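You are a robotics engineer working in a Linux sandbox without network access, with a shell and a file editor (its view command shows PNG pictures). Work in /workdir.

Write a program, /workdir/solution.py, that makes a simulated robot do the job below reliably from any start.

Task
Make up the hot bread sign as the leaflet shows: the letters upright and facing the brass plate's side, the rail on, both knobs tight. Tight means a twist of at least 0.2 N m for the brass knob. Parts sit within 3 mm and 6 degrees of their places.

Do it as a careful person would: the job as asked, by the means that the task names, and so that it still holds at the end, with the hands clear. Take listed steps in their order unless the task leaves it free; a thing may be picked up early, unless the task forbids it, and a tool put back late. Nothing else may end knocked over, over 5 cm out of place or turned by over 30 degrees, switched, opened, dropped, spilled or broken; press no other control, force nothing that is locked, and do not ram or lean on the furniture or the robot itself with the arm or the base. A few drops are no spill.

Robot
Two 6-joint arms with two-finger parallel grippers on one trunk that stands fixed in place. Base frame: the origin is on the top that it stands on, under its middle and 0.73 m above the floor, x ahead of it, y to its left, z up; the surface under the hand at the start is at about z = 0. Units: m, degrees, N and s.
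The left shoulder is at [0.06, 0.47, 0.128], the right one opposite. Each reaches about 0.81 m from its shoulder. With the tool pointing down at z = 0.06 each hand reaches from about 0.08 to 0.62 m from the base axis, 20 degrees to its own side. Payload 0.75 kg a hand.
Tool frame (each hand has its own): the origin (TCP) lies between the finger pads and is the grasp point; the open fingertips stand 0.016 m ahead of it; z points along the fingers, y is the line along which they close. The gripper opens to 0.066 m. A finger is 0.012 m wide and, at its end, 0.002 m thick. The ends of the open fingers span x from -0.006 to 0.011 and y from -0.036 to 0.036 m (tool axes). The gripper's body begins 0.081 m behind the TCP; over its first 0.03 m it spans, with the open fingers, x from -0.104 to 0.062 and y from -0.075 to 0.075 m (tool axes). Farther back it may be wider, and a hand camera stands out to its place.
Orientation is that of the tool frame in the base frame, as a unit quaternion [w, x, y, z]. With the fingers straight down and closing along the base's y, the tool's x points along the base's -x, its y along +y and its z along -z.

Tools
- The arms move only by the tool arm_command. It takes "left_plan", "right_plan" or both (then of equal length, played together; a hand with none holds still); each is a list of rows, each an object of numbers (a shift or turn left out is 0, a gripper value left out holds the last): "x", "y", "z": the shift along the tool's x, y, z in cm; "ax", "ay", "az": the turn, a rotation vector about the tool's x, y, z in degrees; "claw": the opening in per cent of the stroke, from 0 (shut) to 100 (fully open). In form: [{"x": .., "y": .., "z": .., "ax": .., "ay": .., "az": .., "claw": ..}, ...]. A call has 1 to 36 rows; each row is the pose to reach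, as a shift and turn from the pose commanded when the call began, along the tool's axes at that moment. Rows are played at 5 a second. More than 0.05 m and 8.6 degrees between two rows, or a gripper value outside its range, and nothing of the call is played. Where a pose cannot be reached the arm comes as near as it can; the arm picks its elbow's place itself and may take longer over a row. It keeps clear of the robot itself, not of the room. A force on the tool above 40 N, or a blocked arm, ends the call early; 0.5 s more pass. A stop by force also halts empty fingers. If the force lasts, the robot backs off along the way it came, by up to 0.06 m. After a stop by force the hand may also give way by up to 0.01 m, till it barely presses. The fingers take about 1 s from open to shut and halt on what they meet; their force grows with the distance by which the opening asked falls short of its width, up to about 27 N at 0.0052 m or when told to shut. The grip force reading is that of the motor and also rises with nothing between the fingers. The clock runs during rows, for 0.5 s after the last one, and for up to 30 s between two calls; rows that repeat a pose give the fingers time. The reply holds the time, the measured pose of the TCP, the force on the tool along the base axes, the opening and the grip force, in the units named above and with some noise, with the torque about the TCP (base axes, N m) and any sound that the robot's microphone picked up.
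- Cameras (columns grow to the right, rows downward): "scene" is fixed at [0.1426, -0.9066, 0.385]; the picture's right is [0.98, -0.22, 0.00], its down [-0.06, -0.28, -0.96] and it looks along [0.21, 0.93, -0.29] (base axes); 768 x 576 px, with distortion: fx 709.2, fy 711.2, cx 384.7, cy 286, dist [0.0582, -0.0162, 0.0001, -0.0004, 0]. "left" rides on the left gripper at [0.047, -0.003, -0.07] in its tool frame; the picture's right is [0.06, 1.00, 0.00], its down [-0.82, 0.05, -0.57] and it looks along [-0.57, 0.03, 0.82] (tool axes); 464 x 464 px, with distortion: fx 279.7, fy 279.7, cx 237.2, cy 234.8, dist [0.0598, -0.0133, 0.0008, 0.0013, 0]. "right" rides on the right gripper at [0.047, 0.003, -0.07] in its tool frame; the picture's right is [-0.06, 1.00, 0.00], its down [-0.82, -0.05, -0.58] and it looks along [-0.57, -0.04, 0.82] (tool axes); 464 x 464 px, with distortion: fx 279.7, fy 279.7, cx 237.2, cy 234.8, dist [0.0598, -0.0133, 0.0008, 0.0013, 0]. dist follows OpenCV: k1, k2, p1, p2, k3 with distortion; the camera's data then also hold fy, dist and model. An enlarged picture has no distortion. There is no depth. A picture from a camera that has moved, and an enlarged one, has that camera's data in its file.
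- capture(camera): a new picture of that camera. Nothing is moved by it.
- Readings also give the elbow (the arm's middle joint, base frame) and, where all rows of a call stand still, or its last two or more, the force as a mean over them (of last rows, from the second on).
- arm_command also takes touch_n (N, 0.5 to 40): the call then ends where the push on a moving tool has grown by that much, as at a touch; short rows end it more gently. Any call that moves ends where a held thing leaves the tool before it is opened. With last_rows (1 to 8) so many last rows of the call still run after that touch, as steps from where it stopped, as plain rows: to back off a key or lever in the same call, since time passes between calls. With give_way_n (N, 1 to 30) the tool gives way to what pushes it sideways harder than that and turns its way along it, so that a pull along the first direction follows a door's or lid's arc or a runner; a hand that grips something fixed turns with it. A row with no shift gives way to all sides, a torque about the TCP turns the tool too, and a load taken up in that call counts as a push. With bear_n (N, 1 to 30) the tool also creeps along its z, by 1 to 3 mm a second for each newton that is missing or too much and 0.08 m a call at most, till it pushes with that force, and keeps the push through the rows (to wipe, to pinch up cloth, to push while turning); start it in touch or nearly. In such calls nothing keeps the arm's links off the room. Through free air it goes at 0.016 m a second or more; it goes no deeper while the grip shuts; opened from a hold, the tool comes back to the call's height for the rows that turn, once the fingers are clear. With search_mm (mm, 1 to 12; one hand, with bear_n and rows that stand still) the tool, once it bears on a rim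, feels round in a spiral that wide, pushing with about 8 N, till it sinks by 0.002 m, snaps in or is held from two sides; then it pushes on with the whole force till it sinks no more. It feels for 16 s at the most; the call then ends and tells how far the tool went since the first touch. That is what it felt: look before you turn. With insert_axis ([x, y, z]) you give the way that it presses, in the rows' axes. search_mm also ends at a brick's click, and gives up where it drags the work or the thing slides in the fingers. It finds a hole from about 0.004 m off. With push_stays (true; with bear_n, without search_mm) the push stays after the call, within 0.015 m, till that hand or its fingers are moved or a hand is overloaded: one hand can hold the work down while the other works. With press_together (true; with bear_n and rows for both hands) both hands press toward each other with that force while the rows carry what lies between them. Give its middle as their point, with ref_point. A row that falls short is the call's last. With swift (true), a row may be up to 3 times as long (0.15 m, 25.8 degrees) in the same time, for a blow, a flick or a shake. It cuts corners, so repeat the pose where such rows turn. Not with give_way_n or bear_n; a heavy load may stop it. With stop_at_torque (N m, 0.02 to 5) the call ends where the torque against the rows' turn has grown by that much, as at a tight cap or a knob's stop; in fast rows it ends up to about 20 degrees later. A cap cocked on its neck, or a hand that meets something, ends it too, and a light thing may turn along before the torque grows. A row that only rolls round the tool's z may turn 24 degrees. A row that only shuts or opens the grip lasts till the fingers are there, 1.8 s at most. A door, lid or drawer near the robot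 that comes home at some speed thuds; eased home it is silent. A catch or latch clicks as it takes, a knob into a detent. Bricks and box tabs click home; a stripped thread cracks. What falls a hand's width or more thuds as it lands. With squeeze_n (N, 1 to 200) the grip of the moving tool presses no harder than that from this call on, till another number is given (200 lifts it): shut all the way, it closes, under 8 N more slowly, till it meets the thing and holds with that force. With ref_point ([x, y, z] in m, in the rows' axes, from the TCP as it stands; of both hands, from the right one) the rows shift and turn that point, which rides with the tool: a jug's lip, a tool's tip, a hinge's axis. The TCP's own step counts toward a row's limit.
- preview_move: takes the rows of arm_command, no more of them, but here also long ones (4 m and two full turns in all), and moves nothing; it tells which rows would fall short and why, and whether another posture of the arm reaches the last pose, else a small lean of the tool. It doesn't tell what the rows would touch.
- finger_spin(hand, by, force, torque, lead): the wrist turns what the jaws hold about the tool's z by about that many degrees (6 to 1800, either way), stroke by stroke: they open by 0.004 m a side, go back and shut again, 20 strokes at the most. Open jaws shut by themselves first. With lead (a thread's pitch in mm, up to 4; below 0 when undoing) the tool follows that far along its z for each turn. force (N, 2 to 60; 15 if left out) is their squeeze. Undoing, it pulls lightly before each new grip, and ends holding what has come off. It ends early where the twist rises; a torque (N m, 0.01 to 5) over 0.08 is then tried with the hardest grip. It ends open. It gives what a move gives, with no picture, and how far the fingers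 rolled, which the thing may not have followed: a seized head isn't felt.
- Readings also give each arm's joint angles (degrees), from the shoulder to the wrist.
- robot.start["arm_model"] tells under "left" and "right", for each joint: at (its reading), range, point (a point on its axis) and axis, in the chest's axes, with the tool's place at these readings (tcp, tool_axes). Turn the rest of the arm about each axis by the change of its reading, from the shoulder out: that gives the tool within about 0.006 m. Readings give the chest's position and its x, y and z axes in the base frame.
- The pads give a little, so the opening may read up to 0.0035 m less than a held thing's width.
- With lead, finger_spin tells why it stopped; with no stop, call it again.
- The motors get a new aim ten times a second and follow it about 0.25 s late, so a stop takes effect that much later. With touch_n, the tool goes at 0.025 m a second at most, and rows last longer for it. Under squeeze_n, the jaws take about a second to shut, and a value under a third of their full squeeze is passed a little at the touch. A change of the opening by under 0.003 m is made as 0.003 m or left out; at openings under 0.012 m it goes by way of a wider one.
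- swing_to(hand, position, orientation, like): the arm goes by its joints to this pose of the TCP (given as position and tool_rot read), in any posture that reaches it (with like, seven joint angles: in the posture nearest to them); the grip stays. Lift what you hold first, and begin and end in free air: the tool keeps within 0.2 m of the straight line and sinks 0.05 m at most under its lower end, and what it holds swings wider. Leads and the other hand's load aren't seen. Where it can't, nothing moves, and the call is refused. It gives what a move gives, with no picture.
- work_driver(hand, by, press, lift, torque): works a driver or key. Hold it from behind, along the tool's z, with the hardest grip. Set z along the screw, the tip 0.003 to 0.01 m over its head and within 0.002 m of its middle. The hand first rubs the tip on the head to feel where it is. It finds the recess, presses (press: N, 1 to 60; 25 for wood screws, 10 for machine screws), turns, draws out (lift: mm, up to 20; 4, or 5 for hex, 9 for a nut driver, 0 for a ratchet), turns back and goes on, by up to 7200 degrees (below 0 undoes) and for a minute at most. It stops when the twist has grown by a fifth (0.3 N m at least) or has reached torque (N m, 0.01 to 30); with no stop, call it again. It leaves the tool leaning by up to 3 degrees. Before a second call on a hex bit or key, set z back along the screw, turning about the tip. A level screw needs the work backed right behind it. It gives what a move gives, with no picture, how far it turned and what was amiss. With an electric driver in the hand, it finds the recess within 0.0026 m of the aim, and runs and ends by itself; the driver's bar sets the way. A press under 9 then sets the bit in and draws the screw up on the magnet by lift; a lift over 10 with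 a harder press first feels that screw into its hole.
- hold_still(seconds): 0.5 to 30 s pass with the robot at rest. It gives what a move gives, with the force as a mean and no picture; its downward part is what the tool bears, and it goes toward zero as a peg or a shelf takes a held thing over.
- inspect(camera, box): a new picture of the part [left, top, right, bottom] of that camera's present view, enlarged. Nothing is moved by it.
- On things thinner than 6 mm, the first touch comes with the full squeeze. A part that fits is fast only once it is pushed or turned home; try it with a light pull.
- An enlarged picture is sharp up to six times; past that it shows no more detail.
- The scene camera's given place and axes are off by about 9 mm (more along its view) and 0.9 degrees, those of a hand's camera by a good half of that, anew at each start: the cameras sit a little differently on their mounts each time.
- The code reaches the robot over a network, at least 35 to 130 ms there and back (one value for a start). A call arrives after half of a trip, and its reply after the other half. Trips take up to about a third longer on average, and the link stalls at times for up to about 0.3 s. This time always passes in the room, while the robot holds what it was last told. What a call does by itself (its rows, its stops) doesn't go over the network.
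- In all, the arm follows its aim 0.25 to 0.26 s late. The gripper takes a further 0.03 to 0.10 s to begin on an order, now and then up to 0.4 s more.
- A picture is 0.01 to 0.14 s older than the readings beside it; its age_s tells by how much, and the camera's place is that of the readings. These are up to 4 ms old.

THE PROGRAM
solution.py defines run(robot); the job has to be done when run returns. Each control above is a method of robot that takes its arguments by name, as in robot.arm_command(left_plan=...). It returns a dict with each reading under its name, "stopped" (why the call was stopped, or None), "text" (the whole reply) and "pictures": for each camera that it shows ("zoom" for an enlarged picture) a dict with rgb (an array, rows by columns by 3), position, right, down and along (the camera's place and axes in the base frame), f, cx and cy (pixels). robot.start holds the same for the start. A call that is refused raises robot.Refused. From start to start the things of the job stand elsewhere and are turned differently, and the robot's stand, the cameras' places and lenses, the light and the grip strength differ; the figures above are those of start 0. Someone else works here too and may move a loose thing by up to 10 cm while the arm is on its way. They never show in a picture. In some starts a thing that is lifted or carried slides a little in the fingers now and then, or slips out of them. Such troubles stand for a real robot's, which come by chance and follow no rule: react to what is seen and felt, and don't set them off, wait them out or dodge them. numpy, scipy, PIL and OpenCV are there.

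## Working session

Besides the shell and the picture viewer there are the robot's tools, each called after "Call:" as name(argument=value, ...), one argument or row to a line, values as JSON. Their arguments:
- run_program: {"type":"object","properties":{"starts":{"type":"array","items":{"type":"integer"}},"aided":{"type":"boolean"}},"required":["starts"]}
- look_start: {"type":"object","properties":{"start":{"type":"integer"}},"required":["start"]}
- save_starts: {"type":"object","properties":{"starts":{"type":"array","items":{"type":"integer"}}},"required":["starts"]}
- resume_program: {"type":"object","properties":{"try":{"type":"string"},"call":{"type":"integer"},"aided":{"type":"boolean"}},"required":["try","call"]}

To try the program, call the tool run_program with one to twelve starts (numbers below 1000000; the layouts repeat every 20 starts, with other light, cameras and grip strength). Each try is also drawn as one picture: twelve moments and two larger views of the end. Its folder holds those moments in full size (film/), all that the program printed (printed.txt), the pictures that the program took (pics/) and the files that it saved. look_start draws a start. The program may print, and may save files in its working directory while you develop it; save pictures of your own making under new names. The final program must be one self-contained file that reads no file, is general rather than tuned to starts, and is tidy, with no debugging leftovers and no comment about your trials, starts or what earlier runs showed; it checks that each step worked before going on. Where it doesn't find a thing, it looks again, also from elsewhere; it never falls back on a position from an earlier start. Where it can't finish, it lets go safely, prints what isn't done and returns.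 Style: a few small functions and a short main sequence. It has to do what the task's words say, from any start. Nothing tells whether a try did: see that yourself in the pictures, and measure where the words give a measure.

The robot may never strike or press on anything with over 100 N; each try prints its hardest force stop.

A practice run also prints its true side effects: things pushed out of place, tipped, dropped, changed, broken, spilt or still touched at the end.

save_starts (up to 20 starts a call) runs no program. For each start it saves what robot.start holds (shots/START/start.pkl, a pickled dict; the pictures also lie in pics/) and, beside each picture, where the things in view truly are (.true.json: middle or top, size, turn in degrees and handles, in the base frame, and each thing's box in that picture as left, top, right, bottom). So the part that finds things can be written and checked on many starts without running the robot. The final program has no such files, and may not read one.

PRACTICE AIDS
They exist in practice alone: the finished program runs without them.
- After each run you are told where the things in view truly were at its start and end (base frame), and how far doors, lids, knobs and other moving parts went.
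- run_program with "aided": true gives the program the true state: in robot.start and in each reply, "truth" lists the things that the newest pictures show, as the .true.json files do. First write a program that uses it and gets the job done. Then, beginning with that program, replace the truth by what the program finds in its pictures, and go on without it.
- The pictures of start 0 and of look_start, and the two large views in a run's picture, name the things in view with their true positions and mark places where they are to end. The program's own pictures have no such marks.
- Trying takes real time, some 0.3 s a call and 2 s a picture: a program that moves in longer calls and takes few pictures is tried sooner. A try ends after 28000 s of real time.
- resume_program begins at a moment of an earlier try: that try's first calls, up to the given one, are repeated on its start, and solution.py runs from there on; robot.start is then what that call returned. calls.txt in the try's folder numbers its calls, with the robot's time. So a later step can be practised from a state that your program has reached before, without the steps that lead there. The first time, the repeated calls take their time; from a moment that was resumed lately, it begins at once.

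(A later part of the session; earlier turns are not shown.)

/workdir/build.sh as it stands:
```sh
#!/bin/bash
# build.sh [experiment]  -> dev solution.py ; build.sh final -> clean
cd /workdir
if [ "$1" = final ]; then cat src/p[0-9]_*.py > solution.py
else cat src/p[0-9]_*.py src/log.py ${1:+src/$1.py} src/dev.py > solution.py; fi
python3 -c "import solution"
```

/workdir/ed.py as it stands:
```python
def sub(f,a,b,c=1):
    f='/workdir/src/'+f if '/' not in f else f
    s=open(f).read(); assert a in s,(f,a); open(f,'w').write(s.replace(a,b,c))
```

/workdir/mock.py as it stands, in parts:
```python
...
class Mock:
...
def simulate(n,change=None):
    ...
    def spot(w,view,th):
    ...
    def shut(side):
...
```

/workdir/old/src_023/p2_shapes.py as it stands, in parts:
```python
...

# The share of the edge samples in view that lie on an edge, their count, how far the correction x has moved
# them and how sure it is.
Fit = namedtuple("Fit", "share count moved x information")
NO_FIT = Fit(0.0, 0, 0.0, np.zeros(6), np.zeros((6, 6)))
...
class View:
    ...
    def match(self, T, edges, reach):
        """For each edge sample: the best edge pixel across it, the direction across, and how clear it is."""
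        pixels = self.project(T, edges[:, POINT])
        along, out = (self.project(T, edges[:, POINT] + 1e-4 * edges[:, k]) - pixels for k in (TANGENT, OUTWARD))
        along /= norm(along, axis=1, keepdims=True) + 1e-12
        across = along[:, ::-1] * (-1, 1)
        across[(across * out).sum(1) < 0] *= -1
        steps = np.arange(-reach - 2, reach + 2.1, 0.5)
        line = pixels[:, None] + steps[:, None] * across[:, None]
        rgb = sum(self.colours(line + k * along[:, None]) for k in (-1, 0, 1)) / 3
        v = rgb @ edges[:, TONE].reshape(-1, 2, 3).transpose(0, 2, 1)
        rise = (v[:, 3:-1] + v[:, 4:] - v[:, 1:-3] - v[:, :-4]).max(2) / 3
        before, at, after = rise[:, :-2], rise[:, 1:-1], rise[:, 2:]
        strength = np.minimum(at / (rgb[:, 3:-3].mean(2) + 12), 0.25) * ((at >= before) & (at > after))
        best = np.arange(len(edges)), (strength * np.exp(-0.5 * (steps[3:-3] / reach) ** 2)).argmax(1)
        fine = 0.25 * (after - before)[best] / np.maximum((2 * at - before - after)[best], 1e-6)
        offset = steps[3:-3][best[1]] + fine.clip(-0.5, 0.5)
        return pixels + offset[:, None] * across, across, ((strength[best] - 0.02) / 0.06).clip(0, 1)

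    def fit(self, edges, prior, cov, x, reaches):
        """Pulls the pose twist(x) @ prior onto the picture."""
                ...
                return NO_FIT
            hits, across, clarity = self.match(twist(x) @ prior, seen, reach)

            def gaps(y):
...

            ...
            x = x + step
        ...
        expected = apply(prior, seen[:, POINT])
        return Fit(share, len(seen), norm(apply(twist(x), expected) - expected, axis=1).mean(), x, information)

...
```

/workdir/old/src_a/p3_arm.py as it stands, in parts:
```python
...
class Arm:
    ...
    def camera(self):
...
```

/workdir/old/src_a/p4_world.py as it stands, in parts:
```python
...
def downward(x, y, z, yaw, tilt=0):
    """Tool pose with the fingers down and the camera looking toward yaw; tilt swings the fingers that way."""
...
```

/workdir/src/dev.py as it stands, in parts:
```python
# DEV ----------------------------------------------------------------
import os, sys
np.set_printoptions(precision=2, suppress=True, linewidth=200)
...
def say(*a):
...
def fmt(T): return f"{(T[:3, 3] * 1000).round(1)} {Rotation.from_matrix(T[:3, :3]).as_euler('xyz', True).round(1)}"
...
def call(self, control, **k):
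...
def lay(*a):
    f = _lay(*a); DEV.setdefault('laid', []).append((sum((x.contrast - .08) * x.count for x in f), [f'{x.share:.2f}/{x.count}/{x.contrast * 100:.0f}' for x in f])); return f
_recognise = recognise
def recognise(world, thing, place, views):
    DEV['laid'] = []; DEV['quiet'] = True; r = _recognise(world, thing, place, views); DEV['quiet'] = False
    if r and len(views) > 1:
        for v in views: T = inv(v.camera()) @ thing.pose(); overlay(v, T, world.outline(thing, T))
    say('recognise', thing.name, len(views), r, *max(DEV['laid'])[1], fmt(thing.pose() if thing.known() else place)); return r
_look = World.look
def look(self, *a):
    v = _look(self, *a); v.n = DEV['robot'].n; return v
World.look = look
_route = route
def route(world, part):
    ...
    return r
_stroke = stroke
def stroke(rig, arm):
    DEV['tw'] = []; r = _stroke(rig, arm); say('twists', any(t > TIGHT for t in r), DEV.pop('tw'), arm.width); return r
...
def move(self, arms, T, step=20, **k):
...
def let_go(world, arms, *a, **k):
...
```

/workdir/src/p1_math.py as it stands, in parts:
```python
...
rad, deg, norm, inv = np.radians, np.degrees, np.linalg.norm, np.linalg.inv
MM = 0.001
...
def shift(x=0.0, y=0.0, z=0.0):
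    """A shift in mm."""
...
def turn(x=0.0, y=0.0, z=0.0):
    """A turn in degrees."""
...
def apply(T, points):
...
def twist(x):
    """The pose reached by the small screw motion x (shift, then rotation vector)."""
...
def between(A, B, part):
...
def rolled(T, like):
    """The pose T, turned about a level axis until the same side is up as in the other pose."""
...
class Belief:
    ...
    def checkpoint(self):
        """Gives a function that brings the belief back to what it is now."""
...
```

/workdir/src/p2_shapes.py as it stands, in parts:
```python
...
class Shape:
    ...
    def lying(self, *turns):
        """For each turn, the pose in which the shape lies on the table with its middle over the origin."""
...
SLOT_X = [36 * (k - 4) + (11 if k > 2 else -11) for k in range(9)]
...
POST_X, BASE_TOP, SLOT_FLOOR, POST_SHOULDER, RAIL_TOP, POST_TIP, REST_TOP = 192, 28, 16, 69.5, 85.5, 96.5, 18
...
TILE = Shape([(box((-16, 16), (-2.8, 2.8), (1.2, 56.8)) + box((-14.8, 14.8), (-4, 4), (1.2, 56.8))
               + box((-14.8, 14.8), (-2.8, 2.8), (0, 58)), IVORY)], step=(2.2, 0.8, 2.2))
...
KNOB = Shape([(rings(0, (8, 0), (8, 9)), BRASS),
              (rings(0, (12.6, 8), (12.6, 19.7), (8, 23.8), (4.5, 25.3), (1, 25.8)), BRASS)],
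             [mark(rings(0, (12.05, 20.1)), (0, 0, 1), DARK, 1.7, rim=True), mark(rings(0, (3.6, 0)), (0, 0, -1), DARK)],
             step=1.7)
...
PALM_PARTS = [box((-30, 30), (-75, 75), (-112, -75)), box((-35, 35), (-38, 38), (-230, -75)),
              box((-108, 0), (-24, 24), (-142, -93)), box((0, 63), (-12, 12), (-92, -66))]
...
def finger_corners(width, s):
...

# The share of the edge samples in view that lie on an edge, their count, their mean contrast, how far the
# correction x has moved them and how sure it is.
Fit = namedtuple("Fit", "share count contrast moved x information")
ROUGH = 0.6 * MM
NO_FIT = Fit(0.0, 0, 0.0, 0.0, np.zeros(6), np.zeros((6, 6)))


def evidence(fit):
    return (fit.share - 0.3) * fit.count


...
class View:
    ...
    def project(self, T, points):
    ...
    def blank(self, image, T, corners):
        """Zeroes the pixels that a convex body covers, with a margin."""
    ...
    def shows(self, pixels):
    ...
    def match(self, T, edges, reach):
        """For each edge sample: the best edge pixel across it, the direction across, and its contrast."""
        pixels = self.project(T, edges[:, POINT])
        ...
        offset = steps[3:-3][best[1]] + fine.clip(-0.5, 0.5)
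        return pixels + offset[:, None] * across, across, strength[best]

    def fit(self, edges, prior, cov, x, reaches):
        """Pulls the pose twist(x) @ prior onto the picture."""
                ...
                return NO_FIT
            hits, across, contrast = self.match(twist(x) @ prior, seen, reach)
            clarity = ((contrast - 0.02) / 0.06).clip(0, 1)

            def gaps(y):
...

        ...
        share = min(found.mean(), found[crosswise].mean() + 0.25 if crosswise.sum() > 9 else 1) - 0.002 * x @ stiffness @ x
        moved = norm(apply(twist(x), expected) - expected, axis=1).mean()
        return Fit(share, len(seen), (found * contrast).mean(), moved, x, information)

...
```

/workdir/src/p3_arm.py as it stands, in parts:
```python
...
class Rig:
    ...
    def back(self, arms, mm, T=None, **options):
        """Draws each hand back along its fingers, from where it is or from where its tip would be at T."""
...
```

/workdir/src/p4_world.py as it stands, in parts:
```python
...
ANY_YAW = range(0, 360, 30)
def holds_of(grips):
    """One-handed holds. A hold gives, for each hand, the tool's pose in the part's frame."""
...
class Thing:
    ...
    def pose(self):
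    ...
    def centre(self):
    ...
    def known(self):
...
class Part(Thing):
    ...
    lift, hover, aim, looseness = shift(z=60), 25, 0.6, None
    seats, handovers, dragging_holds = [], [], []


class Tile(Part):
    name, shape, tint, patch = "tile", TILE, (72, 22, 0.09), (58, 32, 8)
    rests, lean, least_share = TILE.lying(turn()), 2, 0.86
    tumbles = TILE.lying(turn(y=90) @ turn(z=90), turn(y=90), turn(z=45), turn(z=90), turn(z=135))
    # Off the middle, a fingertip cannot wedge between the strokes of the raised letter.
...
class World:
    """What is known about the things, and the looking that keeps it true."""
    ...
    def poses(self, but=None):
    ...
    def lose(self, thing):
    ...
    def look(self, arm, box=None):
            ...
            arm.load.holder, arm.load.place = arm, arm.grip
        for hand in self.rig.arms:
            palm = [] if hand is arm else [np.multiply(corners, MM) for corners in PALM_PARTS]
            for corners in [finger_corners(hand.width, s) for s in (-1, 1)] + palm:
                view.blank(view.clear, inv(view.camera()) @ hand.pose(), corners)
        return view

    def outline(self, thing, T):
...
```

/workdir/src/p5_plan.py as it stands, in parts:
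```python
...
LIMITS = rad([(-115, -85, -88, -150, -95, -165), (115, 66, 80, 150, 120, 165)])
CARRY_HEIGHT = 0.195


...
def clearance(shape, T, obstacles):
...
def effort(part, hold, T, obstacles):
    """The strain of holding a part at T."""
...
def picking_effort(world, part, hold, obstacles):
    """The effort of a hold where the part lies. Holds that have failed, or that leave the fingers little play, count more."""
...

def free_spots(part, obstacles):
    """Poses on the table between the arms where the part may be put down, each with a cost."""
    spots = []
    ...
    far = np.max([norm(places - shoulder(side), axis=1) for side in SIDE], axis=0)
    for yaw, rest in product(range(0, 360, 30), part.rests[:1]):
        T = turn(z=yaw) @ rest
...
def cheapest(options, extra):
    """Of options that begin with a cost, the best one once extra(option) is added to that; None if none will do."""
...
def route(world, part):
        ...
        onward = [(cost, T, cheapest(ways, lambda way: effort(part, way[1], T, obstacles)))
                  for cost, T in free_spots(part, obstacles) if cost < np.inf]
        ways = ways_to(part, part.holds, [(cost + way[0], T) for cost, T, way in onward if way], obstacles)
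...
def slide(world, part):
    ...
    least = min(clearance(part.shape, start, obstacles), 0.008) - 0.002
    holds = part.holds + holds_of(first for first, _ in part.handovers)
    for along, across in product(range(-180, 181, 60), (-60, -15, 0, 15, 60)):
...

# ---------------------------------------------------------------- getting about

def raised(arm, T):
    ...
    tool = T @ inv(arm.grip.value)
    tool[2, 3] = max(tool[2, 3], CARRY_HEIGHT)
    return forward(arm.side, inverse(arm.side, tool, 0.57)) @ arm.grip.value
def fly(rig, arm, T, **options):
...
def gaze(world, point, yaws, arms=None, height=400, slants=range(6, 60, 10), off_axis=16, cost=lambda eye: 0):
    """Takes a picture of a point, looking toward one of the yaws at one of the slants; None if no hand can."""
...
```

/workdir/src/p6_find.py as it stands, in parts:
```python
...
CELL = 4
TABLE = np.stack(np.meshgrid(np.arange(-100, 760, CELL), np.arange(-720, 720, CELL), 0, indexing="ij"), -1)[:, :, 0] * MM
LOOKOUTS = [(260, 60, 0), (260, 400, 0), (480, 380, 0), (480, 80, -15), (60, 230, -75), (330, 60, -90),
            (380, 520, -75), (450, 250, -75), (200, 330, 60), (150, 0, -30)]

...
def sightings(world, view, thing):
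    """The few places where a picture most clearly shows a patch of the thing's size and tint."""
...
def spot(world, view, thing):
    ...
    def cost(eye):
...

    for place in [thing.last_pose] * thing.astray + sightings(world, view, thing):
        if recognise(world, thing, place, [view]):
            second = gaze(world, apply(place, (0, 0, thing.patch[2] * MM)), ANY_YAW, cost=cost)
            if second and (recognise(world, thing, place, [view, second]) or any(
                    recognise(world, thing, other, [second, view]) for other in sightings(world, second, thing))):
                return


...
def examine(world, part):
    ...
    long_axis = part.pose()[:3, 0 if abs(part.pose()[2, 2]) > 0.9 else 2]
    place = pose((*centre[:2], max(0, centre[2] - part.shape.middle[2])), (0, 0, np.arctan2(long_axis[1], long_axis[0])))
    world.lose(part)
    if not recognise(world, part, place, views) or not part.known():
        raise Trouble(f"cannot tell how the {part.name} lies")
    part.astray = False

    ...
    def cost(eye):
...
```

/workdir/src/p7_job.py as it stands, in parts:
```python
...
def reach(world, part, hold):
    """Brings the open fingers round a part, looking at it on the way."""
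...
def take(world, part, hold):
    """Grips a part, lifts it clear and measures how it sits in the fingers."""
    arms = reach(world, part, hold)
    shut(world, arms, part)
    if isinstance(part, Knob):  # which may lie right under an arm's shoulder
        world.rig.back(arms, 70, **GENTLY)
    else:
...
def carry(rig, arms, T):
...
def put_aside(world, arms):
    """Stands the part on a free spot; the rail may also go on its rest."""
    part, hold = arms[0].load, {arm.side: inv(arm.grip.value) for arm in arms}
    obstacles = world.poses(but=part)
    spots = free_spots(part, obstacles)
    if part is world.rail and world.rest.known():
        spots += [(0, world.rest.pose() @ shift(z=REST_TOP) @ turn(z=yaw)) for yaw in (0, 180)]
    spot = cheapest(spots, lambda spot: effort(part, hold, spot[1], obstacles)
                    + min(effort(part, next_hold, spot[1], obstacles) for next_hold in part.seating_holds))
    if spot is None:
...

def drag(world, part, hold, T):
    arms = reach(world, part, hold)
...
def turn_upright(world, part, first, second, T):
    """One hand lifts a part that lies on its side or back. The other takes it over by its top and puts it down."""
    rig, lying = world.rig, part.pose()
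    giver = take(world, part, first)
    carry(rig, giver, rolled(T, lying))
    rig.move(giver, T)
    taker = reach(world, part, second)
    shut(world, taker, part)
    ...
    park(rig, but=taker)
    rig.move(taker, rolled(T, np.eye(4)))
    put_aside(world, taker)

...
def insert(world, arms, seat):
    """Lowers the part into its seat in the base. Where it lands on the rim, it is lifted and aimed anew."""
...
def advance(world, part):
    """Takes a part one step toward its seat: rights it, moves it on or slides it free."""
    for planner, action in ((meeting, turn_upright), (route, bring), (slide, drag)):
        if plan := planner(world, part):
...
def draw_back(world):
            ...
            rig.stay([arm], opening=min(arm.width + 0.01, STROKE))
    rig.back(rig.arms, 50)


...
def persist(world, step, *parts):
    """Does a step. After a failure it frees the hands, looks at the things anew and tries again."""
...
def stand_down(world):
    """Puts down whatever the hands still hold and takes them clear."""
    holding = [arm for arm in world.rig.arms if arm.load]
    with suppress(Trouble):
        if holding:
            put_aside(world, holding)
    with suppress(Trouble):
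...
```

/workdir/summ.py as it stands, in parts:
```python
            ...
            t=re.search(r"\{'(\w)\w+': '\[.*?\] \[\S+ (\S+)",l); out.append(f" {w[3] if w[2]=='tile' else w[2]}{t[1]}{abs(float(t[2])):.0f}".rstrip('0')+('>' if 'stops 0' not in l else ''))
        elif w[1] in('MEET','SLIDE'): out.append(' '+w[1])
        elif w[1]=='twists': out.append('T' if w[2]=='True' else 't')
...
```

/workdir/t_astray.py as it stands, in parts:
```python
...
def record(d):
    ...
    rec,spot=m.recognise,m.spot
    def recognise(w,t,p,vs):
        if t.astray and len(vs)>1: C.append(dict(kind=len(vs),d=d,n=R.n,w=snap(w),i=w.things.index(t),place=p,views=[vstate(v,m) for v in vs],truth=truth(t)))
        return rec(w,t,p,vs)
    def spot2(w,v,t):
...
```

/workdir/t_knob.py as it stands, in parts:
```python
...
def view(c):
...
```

```bash
cd /workdir && python - <<'E'
from ed import sub
sub('p2_shapes.py','''# The share of the edge samples in view that lie on an edge, their count, their mean contrast, how far the
# correction x has moved them and how sure it is.
Fit = namedtuple("Fit", "share count contrast moved x information")''','''# The share of the edge samples in view that lie on an edge, their count, how far the correction x has moved
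# them and how sure it is.
Fit = namedtuple("Fit", "share count moved x information")''')
sub('p2_shapes.py','Fit(0.0, 0, 0.0, 0.0,','Fit(0.0, 0, 0.0,')
sub('p2_shapes.py','the direction across, and its contrast.','the direction across, and how clear it is.')
sub('p2_shapes.py','across, strength[best]','across, ((strength[best] - 0.02) / 0.06).clip(0, 1)')
sub('p2_shapes.py','''            hits, across, contrast = self.match(twist(x) @ prior, seen, reach)
            clarity = ((contrast - 0.02) / 0.06).clip(0, 1)
''','''            hits, across, clarity = self.match(twist(x) @ prior, seen, reach)
''')
sub('p2_shapes.py','''        moved = norm(apply(twist(x), expected) - expected, axis=1).mean()
        return Fit(share, len(seen), (found * contrast).mean(), moved, x, information)''','''        return Fit(share, len(seen), norm(apply(twist(x), expected) - expected, axis=1).mean(), x, information)''')
sub('dev.py',"[f'{x.share:.2f}/{x.count}/{x.contrast * 100:.0f}' for x in f]","[f'{x.share:.2f}/{x.count}' for x in f]")
sub('dev.py',"sum((x.contrast - .08) * x.count for x in f)","sum((x.share - .5) * x.count for x in f)")
sub('dev.py',"fmt(thing.pose() if thing.known() else place)","fmt(thing.pose() if thing.known() else place[0])")

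sub('p2_shapes.py','''def evidence(fit):
    return (fit.share - 0.3) * fit.count''','''def evidence(fit, chance=0.3):
    return (fit.share - chance) * fit.count''')
sub('p6_find.py','''def recognise(world, thing, place, views):
    """Tries each way in which the thing may lie at a place. It is kept there if two pictures bear it out."""
    undo, others, trials = world.belief.checkpoint(), world.poses(), []
    for T in thing.stances(place):
        fits = lay(world, thing, T, views)
        shares = [fit.share * (fit.count > 30) for fit in fits]
        whole = max(v.shows(v.project(inv(v.camera()) @ thing.pose(), thing.shape.points)).mean() for v in views) > 0.7
        good = min(shares) > thing.least_share - 0.1 and (len(views) == 1 or whole and max(shares) > thing.least_share)
        trials.append((sum(map(evidence, fits)), good and (thing.astray or clearance(thing.shape, thing.pose(), others) > -0.006), T))
''','''def recognise(world, thing, stances, views, allowance=0.0):
    """Tries each way in which the thing may lie. The best one is kept if two or more pictures bear it out."""
    undo, others, trials = world.belief.checkpoint(), world.poses(), []
    for T in stances:
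        fits = lay(world, thing, T, views)
        shares = [fit.share * (fit.count > 30) + allowance for fit in fits]
        whole = max(v.shows(v.project(inv(v.camera()) @ thing.pose(), thing.shape.points)).mean() for v in views) > 0.7
        good = min(shares) > thing.least_share - 0.1 and (len(views) == 1 or whole and max(shares) > thing.least_share)
        free = thing.astray or clearance(thing.shape, thing.pose(), others) > -0.006
        trials.append((sum(evidence(fit, 0.5) for fit in fits), good and free, T))
''')
sub('p6_find.py','''    for place in [thing.last_pose] * thing.astray + sightings(world, view, thing):
        if recognise(world, thing, place, [view]):
            second = gaze(world, apply(place, (0, 0, thing.patch[2] * MM)), ANY_YAW, cost=cost)
            if second and (recognise(world, thing, place, [view, second]) or any(
                    recognise(world, thing, other, [second, view]) for other in sightings(world, second, thing))):
                return
''','''    def lies_at(places, *views):
        return any(recognise(world, thing, thing.stances(T), views) for T in places)

    for place in sightings(world, view, thing) + [thing.last_pose] * thing.astray:
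        if lies_at([place], view):
            second = gaze(world, apply(place, (0, 0, thing.patch[2] * MM)), ANY_YAW, cost=cost)
            if second and (lies_at([place], view, second) or lies_at(sightings(world, second, thing), second, view)):
                return
''')
sub('p6_find.py','''    place = pose((*centre[:2], max(0, centre[2] - part.shape.middle[2])), (0, 0, np.arctan2(long_axis[1], long_axis[0])))
    world.lose(part)
    if not recognise(world, part, place, views) or not part.known():''','''    world.lose(part)
    stances = [pose((0, 0, max(0, centre[2] - apply(T, part.shape.middle)[2]))) @ T
               for T in part.stances(pose((*centre[:2], 0), (0, 0, np.arctan2(long_axis[1], long_axis[0]))))]
    if len(views) < 2 or not recognise(world, part, stances, views, allowance=0.08):''')
sub('p6_find.py','np.arange(-720, 720, CELL)','np.arange(-900, 900, CELL)')
sub('p6_find.py','(150, 0, -30)]','(150, 0, -30), (430, 700, 30), (150, 720, 70)]')
sub('p4_world.py','''    tumbles = TILE.lying(turn(y=90) @ turn(z=90), turn(y=90), turn(z=45), turn(z=90), turn(z=135))''','''    tumbles = TILE.lying(*(turn(z=yaw) @ side for yaw in range(0, 180, 45)
                           for side in (turn(), turn(x=90), turn(y=90))))''')
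sub('p4_world.py','''        for hand in self.rig.arms:
            palm = [] if hand is arm else [np.multiply(corners, MM) for corners in PALM_PARTS]
            for corners in [finger_corners(hand.width, s) for s in (-1, 1)] + palm:
                view.blank(view.clear, inv(view.camera()) @ hand.pose(), corners)
''','''        for hand in self.rig.arms:
            palm = [] if hand is arm else [np.multiply(corners, MM) for corners in PALM_PARTS]
            offers_part = hand.load and apply(inv(hand.pose()), view.camera()[:3, 3])[2] > 0.07
            for corners in [] if offers_part else [finger_corners(hand.width, s) for s in (-1, 1)] + palm:
                view.blank(view.clear, inv(view.camera()) @ hand.pose(), corners)
''')
E
grep -n "MEET rail" -A8 runs/023_start110/dev.txt | cut -c1-300; awk '$1>=474 && $1<=492' runs/023_start110/dev.txt | cut -c1-200
```

```text
280:443 MEET rail [404.8 61. 13. ] [90. -0. 85.3] {'left': ('[15. 10.5 8. ] [90. 0. -0.]', array([-58., 6., 1., -31., 47., 136.])), 'right': ('[-18. 0. 18.5] [180. 0. 180.]', array([61., 1., 8., 29., 44., 47.]))} [250. 0. 230.] [45. 0. 0.] 0.1
281-446 l sees rail 1.00/178 d[0.2 0. 0.6] [-0. -0.1 0. ] -> [405. 61. 13.] [90. -0. 85.2]
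282-448 l sees rail 1.00/146 d[-0.1 -0. -0.5] [-0. -0. 0.] -> [404.9 61. 13. ] [90. -0. 85.2]
283-449 settle 1 [array([0.72, 0.01, 0.23])]
284-453 l sees rail 1.00/102 d[-0. -0.4 -0.5] [-0. 0.1 -0. ] -> [-15.6 -8.5 10.3] [-90. -0. -0.1]
285-459 r sees rail 0.87/154 d[1.4 -0.8 -0.4] [-0. -0.1 -0.1] -> [-15.4 -8.5 10.4] [-90. -0.1 -0.1]
286-461 r sees rail 0.89/150 d[0.7 -0.1 -0.2] [0.1 -0.1 0.1] -> [-15.2 -8.5 10.4] [-90. -0. -0.1]
287-464 settle 3 [array([-0.25, -0.05, 0.52])]
288-465 let go at [-87.7 -50.3 226.7] [45.5 -0.2 -85.9] [(0.0145, [8.9, -14.0, 3.2])]
474 settle 1 [array([1.57, -2.79, 1.47])]
475 r MISSES base 0.00/0 -> [207.9 90.9 0.1] [-0. -0. 85.4]
475 r sees rail 1.00/113 d[-0. -0. 0.1] [0. 0. -0.] -> [-17.7 0.1 18.9] [-180. -0.1 179.8]
477 settle 2 [array([0.24, -1.24, 0.41])]
478 PUSH [(array([-0.41, -0.05, 1.48]), [-6.6, -6.4, 5.3])]
478 let go at [-163.7 -226.1 -0.5] [-0.1 -0.3 4.4] [(0.0256, [-6.6, -6.4, 5.3])]
481 r sees rail 0.93/161 d[-0.6 -1.1 -0.2] [0. 0.1 -0.4] -> [420.8 -90.4 -0. ] [0. 0. 89.6]
481 ROUTE rail from [420.8 -90.4 -0. ] [0. 0. 89.6] stops 0 to [207.8 91. 70.1] [-0. -0. 85.4] {'left': '[176. -0. 18.5] [180. 0. -0.]', 'right': '[-152. 0. 18.5] [180. 0. 180.]'} 0.1
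485 l sees rail 0.91/260 d[-0.1 0.4 -0.2] [-0. 0. -0.1] -> [420.7 -90.4 -0. ] [-0. 0. 89.6]
487 r sees rail 0.89/252 d[-1.4 0.4 -0.5] [0. 0.1 0.1] -> [420.7 -90.7 -0. ] [-0. 0. 89.6]
489 l sees rail 0.97/200 d[0.5 -0.2 -0.2] [0. -0.1 0. ] -> [420.7 -90.6 -0. ] [-0. 0. 89.6]
490 r sees rail 0.98/198 d[-0.7 0.2 -0.4] [0. -0.1 -0. ] -> [420.6 -90.8 -0. ] [-0. -0. 89.6]
```

```bash
cd /workdir && python - <<'E'
from ed import sub
sub('p4_world.py','view.camera()[:3, 3])[2] > 0.07','view.camera()[:3, 3])[2] > 0.06')
sub('p4_world.py','''    seats, handovers, dragging_holds = [], [], []
''','''    seats, handovers, dragging_holds = [], [], []

    def righting_holds(self):
        return holds_of(first for first, _ in self.handovers)
''')
sub('p5_plan.py','''CARRY_HEIGHT = 0.195
''','')
sub('p5_plan.py','''    tool[2, 3] = max(tool[2, 3], CARRY_HEIGHT)''','''    tool[2, 3] = max(tool[2, 3], 0.15 if isinstance(arm.load, Knob) else 0.195)''')
sub('p5_plan.py','''def free_spots(part, obstacles):
    """Poses on the table between the arms where the part may be put down, each with a cost."""''','''def free_spots(part, obstacles, rests):
    """Poses on the table between the arms in which the part may be put down, each with a cost."""''')
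sub('p5_plan.py','product(range(0, 360, 30), part.rests[:1])','product(ANY_YAW, rests)')
sub('p5_plan.py','free_spots(part, obstacles) if','free_spots(part, obstacles, part.rests[:1]) if')
sub('p5_plan.py','part.holds + holds_of(first for first, _ in part.handovers)','part.holds + part.righting_holds()')
sub('p5_plan.py','''# ---------------------------------------------------------------- getting about''','''def way_out(world, part):
    """How to lift a knob out of a tight place, however it lies."""
    obstacles, centre = world.poses(but=part), inv(part.pose()) @ pose(part.centre())
    holds = holds_of(centre @ downward(0, 0, 0, yaw, tilt) @ shift(-3.7, 0, -9)
                     for yaw, tilt in product(range(0, 360, 20), (0, -20, 20)) if isinstance(part, Knob))
    best = cheapest([(0, hold) for hold in holds], lambda option: picking_effort(world, part, option[1], obstacles))
    return best and best[1:]


# ---------------------------------------------------------------- getting about''')
sub('p7_job.py','''    arms = reach(world, part, hold)
    shut(world, arms, part)
    if isinstance''','''    arms = reach(world, part, hold)
    part.last_pose = part.pose()
    shut(world, arms, part)
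    if isinstance''')
sub('p7_job.py','''    """Stands the part on a free spot; the rail may also go on its rest."""''','''    """Puts the part on a free spot, upright or else as it lay; the rail may also go on its rest."""''')
sub('p7_job.py','''    spots = free_spots(part, obstacles)
''','''    as_it_lay = part.shape.lying(pose(r=part.last_pose[:3, :3])) * int(part.last_pose[2, 2] < 0.8)
    spots, next_holds = free_spots(part, obstacles, part.rests[:1] + as_it_lay), part.seating_holds + part.righting_holds()
''')
sub('p7_job.py','for next_hold in part.seating_holds))','for next_hold in next_holds))')
sub('p7_job.py','''def drag(world''','''def pluck(world, part, hold):
    put_aside(world, take(world, part, hold))
    part.astray = True


def drag(world''')
sub('p7_job.py','''    rig, lying = world.rig, part.pose()
    giver = take(world, part, first)
    carry(rig, giver, rolled(T, lying))
    rig.move(giver, T)
''','''    rig, keep_level = world.rig, part is world.rail
    giver = take(world, part, first)
    carry(rig, giver, rolled(T, part.last_pose) if keep_level else T)
    rig.move(giver, T)
''')
sub('p7_job.py','''    rig.move(taker, rolled(T, np.eye(4)))
''','''    rig.move(taker, rolled(T, np.eye(4)) if keep_level else T)
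''')
sub('p7_job.py','''rights it, moves it on or slides it free."""''','''rights it, moves it on or frees it."""''')
sub('p7_job.py','(slide, drag)):','(slide, drag), (way_out, pluck)):')
sub('p7_job.py','''    rig.back(rig.arms, 50)
''','''    with suppress(Trouble):
        rig.back(rig.arms, 50)
''')
sub('dev.py','''_stroke = stroke
''','''_way_out = way_out
def way_out(world, part):
    r = _way_out(world, part)
    if r: say('PLUCK', part.name, fmt(part.pose()), {k: fmt(part.pose() @ g) for k, g in r[0].items()})
    return r
_stroke = stroke
''')
sub('dev.py','import os, sys','import os, sys, warnings; warnings.filterwarnings("ignore", "Gimbal")')
E
cat > src/e17.py <<'E'


def run(robot):
    world = World(robot); rig = world.rig
    rng = np.random.default_rng(int(robot.start['pictures']['left']['rgb'].sum() % 100000))
    persist(world, survey)
    parts = world.knobs + [world.tiles[k] for k in rng.permutation(12)[:1]]
    for k, part in enumerate(parts):
        x = POST_X * np.sign(world.base.pose()[1, 0]) * (1 if part.centre()[1] > world.base.centre()[1] else -1)
        part.seats = [shift(SLOT_X[3 + k], 0, SLOT_FLOOR)] if part.name == 'tile' else [shift(x, 0, POST_TIP - part.depth) @ turn(z=yaw) for yaw in ANY_YAW]
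        try:
            hold, goal, stops = route(world, part); start = part.pose()
            arms = take(world, part, hold)
            T = between(start, goal, rng.uniform(0, .7)); T[:3, :3] = start[:3, :3]
            if part.name == 'tile':
                obstacles = world.poses(but=part)
                T = cheapest(free_spots(part, obstacles, part.rests), lambda spot: effort(part, hold, spot[1], obstacles))[1]
                carry(rig, arms, shift(z=60) @ T); rig.move(arms, shift(z=25) @ T @ turn(x=rng.choice([-12, 12])))
            else: fly(rig, arms[0], T @ turn(x=10))
            say('DROP', part.name, fmt(part.pose()))
            let_go(world, arms); world.lose(part); rig.back(arms, 50); rig.call(robot.hold_still, seconds=2)
            persist(world, install, part)
            print(part.name, 'recovered')
        except Trouble as e: print(part.name, 'FAILED', e); stand_down(world)
    stand_down(world)
ATTEMPTS = 3
E
./build.sh e17; sed -i "s/'SLIDE')/'SLIDE','PLUCK','DROP')/" summ.py; grep -n "def slide" -A14 src/p5_plan.py | head -30; sed -n 1,60p mock.py
```

```text
118:def slide(world, part):
119-    """How to hold a part that is hemmed in, and where to slide it along the table so that it can be lifted."""
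120-    obstacles, start, goals = world.poses(but=part), part.pose(), []
121-    least = min(clearance(part.shape, start, obstacles), 0.008) - 0.002
122-    holds = part.holds + part.righting_holds()
123-    for along, across in product(range(-180, 181, 60), (-60, -15, 0, 15, 60)):
124-        T = pose(apply(turn(z=heading(start)), (along * MM, across * MM, 0))) @ start
125-        gaps = [clearance(part.shape, between(start, T, k / 6), obstacles) for k in range(1, 7)]
126-        if min(gaps) > least and part.centre()[2] < 0.02:
127-            goals.append((min(effort(part, hold, T, obstacles) for hold in holds) - 20 * np.mean(gaps), T))
128-    ways = ways_to(part, part.dragging_holds, goals, obstacles)
129-    best = cheapest(ways, lambda way: picking_effort(world, part, way[1], obstacles))
130-    return best and best[1:]
131-
132-
"""kinematic stand-in: perfect arms, blank pictures; vision is replaced by the truth"""
import sys,glob,json,os,pickle,time
from replay import *
def layout(n):
    seen={}
    L=[]
    for f in glob.glob(f'shots/{n}/pics/*.true.json'):
        j=json.load(open(f)); L+=j if isinstance(j,list) else j.get('things',[])
    if not os.path.exists('/tmp/truth.pkl'):
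        pickle.dump({d:[t for e in load(d) for t in e[3].get('truth',[])] for d in glob.glob('runs/016_*')},open('/tmp/truth.pkl','wb'))
    for d,ts in pickle.load(open('/tmp/truth.pkl','rb')).items():
        if int(d.split('start')[1])%20==n: L+=ts
    for t in L: seen[t['name'],round(t['centre'][0],2),round(t['centre'][1],2)]=t
    return lambda name: sorted([t for k,t in seen.items() if k[0]==name],key=lambda t:-t['centre'][1])
class Mock:
    replay=True; tight=lambda s:0
    class Refused(Exception): pass
    def __init__(s,m):
        s.m=m; s.T={k:m.downward(300,400*v,250,0) for k,v in m.SIDE.items()}; s.w=dict(left=.066,right=.066); s.n=0; s.t=0; s.start=s.reply(); s.hook=lambda side:None; s.shut=lambda side:0; s.rolled=0
    def reply(s):
        r=dict(stopped=None,t=s.t)
        for k,T in s.T.items():
            x,y,z,w=s.m.Rotation.from_matrix(T[:3,:3]).as_quat()
            r.update({k+'_position':T[:3,3].tolist(),k+'_tool_rot':[w,x,y,z],k+'_width':s.w[k],k+'_force':[0,0,0],k+'_wrist_torque':[0,0,.35*s.tight()]})
        return r
    def preview_move(s,**k):
        m=s.m; [(a,rows)]=k.items(); a=a[:-5]; r=rows[-1]; T=s.T[a]@m.pose([r.get(c,0)/100 for c in 'xyz'],m.rad([r.get('a'+c,0) for c in 'xyz']))
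        C=m.apply(T,[(0,.035,-.11),(0,-.035,-.11)]); bad=(m.norm((C-m.shoulder(a))[:,:2],axis=1)<.16-.33*(C[:,2]-.11))&(C[:,2]<.22)
        return dict(text="fall short"*int(bad.any()))
    def swing_to(s,**k): s.n+=1; return s.reply()
    def arm_command(s,**k):
        m=s.m; s.n+=1; T0=dict(s.T); n=max(len(k.get(a+'_plan',[])) for a in s.T); assert 0<n<=36; s.t+=.6+.2*n
        for i in range(n):
            for a in s.T:
                if a+'_plan' in k:
                    r=k[a+'_plan'][i]; json.dumps(r); s.rolled+=list(r)==['az'] and r['az']>0
                    s.T[a]=T0[a]@m.pose([r.get(c,0)/100 for c in 'xyz'],m.rad([r.get('a'+c,0) for c in 'xyz']))
                    if 'claw' in r: s.w[a]=r['claw']*.00066 or s.shut(a)
                    s.hook(a)
        return s.reply()
    def capture(s,camera,name=None):
        s.n+=1; m=s.m; C=s.T[camera]@m.pose((.047,0,-.07),np.array([[0,1,0],[-.82,0,-.572],[-.572,0,.82]]).T)
        return dict(pictures={name or camera:dict(rgb=np.full((464,464,3),128,np.uint8),position=C[:3,3],right=C[:3,0],down=C[:3,1],along=C[:3,2],f=280,cx=232,cy=232)})
    def inspect(s,camera,box): json.dumps(box); return s.capture(camera,'zoom')
def truth(m,n):
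    g=layout(n); P=lambda t,z=None:m.pose((*t['centre'][:2],t['foot_top_z'][0] if z is None else z))@m.turn(z=t['yaw'])
    t=g('sign rail')[0]
    T={'base':[P(g('sign base')[0])],'rail':[P(t,t['centre'][2])@m.turn(x=-t['tilt'])@m.shift(z=-8)],'rail rest':[P(t) for t in g('rail rest')],'leaflet':[P(t)@m.shift(y=-96) for t in g('leaflet')],
      'knob':[P(t) for t in g('brass knob')],'letter rack':[P(g(k)[0])@m.shift(0,30,-6) for k in('letter q tile','letter p tile')]}
    if os.path.exists('found.pkl'):
        for k,v in pickle.load(open('found.pkl','rb')).get(n,{}).items():
            if len(v)>len(T[k]): T[k]=v
    if n==14: T['rail']=[m.shift(11)@T['rail'][0]]
    return T
def simulate(n,change=None):
    m=module('solution.py'); R=Mock(m); T=truth(m,n); W=[]; out=f'/tmp/mock{n}'; shutil.rmtree(out,ignore_errors=True); os.makedirs(out); m.DEV.update(out=out)
    if change: change(m,T)
    m.Arm.lead=lambda s,q:np.zeros(6); init=m.World.__init__
    def winit(s,r): init(s,r); W.append(s)
    m.World.__init__=winit; m.World.sees=lambda *a,**k:True
```

```bash
cd /workdir && sed -n 60,100p mock.py; export OMP_NUM_THREADS=1 OPENBLAS_NUM_THREADS=1; ./build.sh; cat > /tmp/t2.py <<'E'
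import sys; sys.path.insert(0,'/workdir')
from mock import *
def change(m,T):
    B=T['base'][0]; T['knob'][0]=B@m.shift(150,-62,0)@m.KNOB.lying(m.turn(z=90)@m.turn(x=152))[0]; T['knob'][1]=T['knob'][1]@m.KNOB.lying(m.turn(x=180))[0]
for n in (8,): print(simulate(n,change))
E
time python /tmp/t2.py; grep "PLUCK\|MEET\|TROUBLE" /tmp/mock8/dev.txt | cut -c1-300
```

```text
    m.World.__init__=winit; m.World.sees=lambda *a,**k:True
    def spot(w,view,th):
        if T[th.name]: w.put(th,None,T[th.name].pop(0),m.spread(1,1)); th.oriented=not th.flips
    m.spot=spot; _orient=m.orient
    def orient(w,th):
        P=th.pose(); type(th).marked=lambda s,rgb:2; _orient(w,th); w.put(th,None,P,m.spread(1,1))
    m.orient=orient; _cu=m.close_up
    def cu(w,th,*a):
        v=_cu(w,th,*a); m.say('closeup',th.name,v and m.fmt(v.arm.pose())); return v
    m.close_up=cu; it=iter('EQATNFUPROEÃ'*9)
    m.read_letter=lambda *a:next(it)
    worst={}
    def hook(side):
        if not W: return
        w=W[0]; arm=w.rig.arms[side=='right']; q=m.inverse(side,R.T[side])
        if (q<m.LIMITS[0]-.12).any() or (q>m.LIMITS[1]+.07).any(): worst['LIMIT']=(m.deg(q).round(),R.n)
        obs={t:P for t,P in w.poses().items() if not isinstance(t.holder,m.Arm)}
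        o=m.Thing(); os_='left' if side=='right' else 'right'; o.name='other hand'; o.shape=m.hand_shape(round(R.w[os_],3)); obs[o]=R.T[os_]
        for t,P in obs.items():
            for nm,sh,Q in [('hand',m.hand_shape(round(R.w[side],3)),R.T[side])]+([('load',arm.load.shape,R.T[side]@arm.grip.value)] if arm.load else []):
                c=m.clearance(sh,Q,{t:P})*1000
                if c<(12 if t.name in('leaflet','robot') or t is o and nm=='hand' else -1.5) and c<worst.get(nm+'-'+t.name,(99,))[0] and not(nm=='load' and t.name in('base','letter rack')): worst[nm+'-'+t.name]=(round(c),R.n)
    R.hook=hook; R.tight=lambda:all(k.place.value[2,3]<.088 for k in W[0].knobs if k.holder is W[0].base) if W else 0
    def shut(side):
        arm=W[0].rig.arms[side=='right']; p=min(W[0].poses(),key=lambda t:m.norm(t.pose()-arm.tip())); return m.span(p,m.inv(arm.grip.value))
    R.shut=shut; t=time.time(); m.run(R); return f"{n} calls {R.n} t {R.t:.0f} cpu {time.time()-t:.0f} {worst}"
if __name__=='__main__':
    import multiprocessing as mp
    cv2.setNumThreads(1)
    for r in mp.Pool(2).imap(simulate,[int(a) for a in sys.argv[1:]] or range(20)): print(r)
673 MEET knob [475. -168. 25.8] [180. 0. -105.] {'right': ('[-0. 8.7 6.3] [0. 30. -90.]', array([53., 6., 9., 60., 37., -74.])), 'left': ('[-3.7 0. 25. ] [180. 0. -0.]', array([-46., 8., 29., -122., 55., 48.]))} [290. 0. 235.] [90. 0. 180.] 0.1
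879 PLUCK knob [177.5 -26. 24.7] [152. 0. 1.] {'right': '[181.3 -32.1 22.3] [-180. 0. -180.]'}Traceback (most recent call last):
  File "/tmp/t2.py", line 5, in <module>
    for n in (8,): print(simulate(n,change))
                         ~~~~~~~~^^^^^^^^^^
  File "/workdir/mock.py", line 85, in simulate
    R.shut=shut; t=time.time(); m.run(R); return f"{n} calls {R.n} t {R.t:.0f} cpu {time.time()-t:.0f} {worst}"
                                ~~~~~^^^
  File "/workdir/solution.py", line 1836, in run
    try: _run(DEV['robot'])
         ~~~~^^^^^^^^^^^^^^
  File "/workdir/solution.py", line 1696, in run
    step(world)
    ~~~~^^^^^^^
  File "/workdir/solution.py", line 1677, in screw_knobs_on
    persist(world, fasten, knob)
    ~~~~~~~^^^^^^^^^^^^^^^^^^^^^
  File "/workdir/solution.py", line 1638, in persist
    return step(world, *parts)
  File "/workdir/solution.py", line 1574, in fasten
    install(world, knob)
    ~~~~~~~^^^^^^^^^^^^^
  File "/workdir/solution.py", line 1551, in install
    locate(world, [world.base, part.root()])
    ~~~~~~^^^^^^^^^^^^^^^^^^^^^^^^^^^^^^^^^^
  File "/workdir/solution.py", line 1295, in locate
    examine(world, thing)
    ~~~~~~~^^^^^^^^^^^^^^
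  File "/workdir/solution.py", line 1251, in examine
    if len(views) < 2 or not recognise(world, part, stances, views, allowance=0.08):
                             ~~~~~~~~~^^^^^^^^^^^^^^^^^^^^^^^^^^^^^^^^^^^^^^^^^^^^^
TypeError: recognise() got an unexpected keyword argument 'allowance'

real	2m40.327s
user	2m40.156s
sys	0m0.148s
```

```bash
cd /workdir && python - <<'E'
from ed import sub
sub('dev.py','def recognise(world, thing, place, views):','def recognise(world, thing, place, views, **k):')
sub('dev.py','_recognise(world, thing, place, views);','_recognise(world, thing, place, views, **k);')
sub('./t_astray.py','def recognise(w,t,p,vs):','def recognise(w,t,p,vs,**k):')
sub('./t_astray.py','return rec(w,t,p,vs)','return rec(w,t,p,vs,**k)')
E
./build.sh e17
```

```text
(no output)
```

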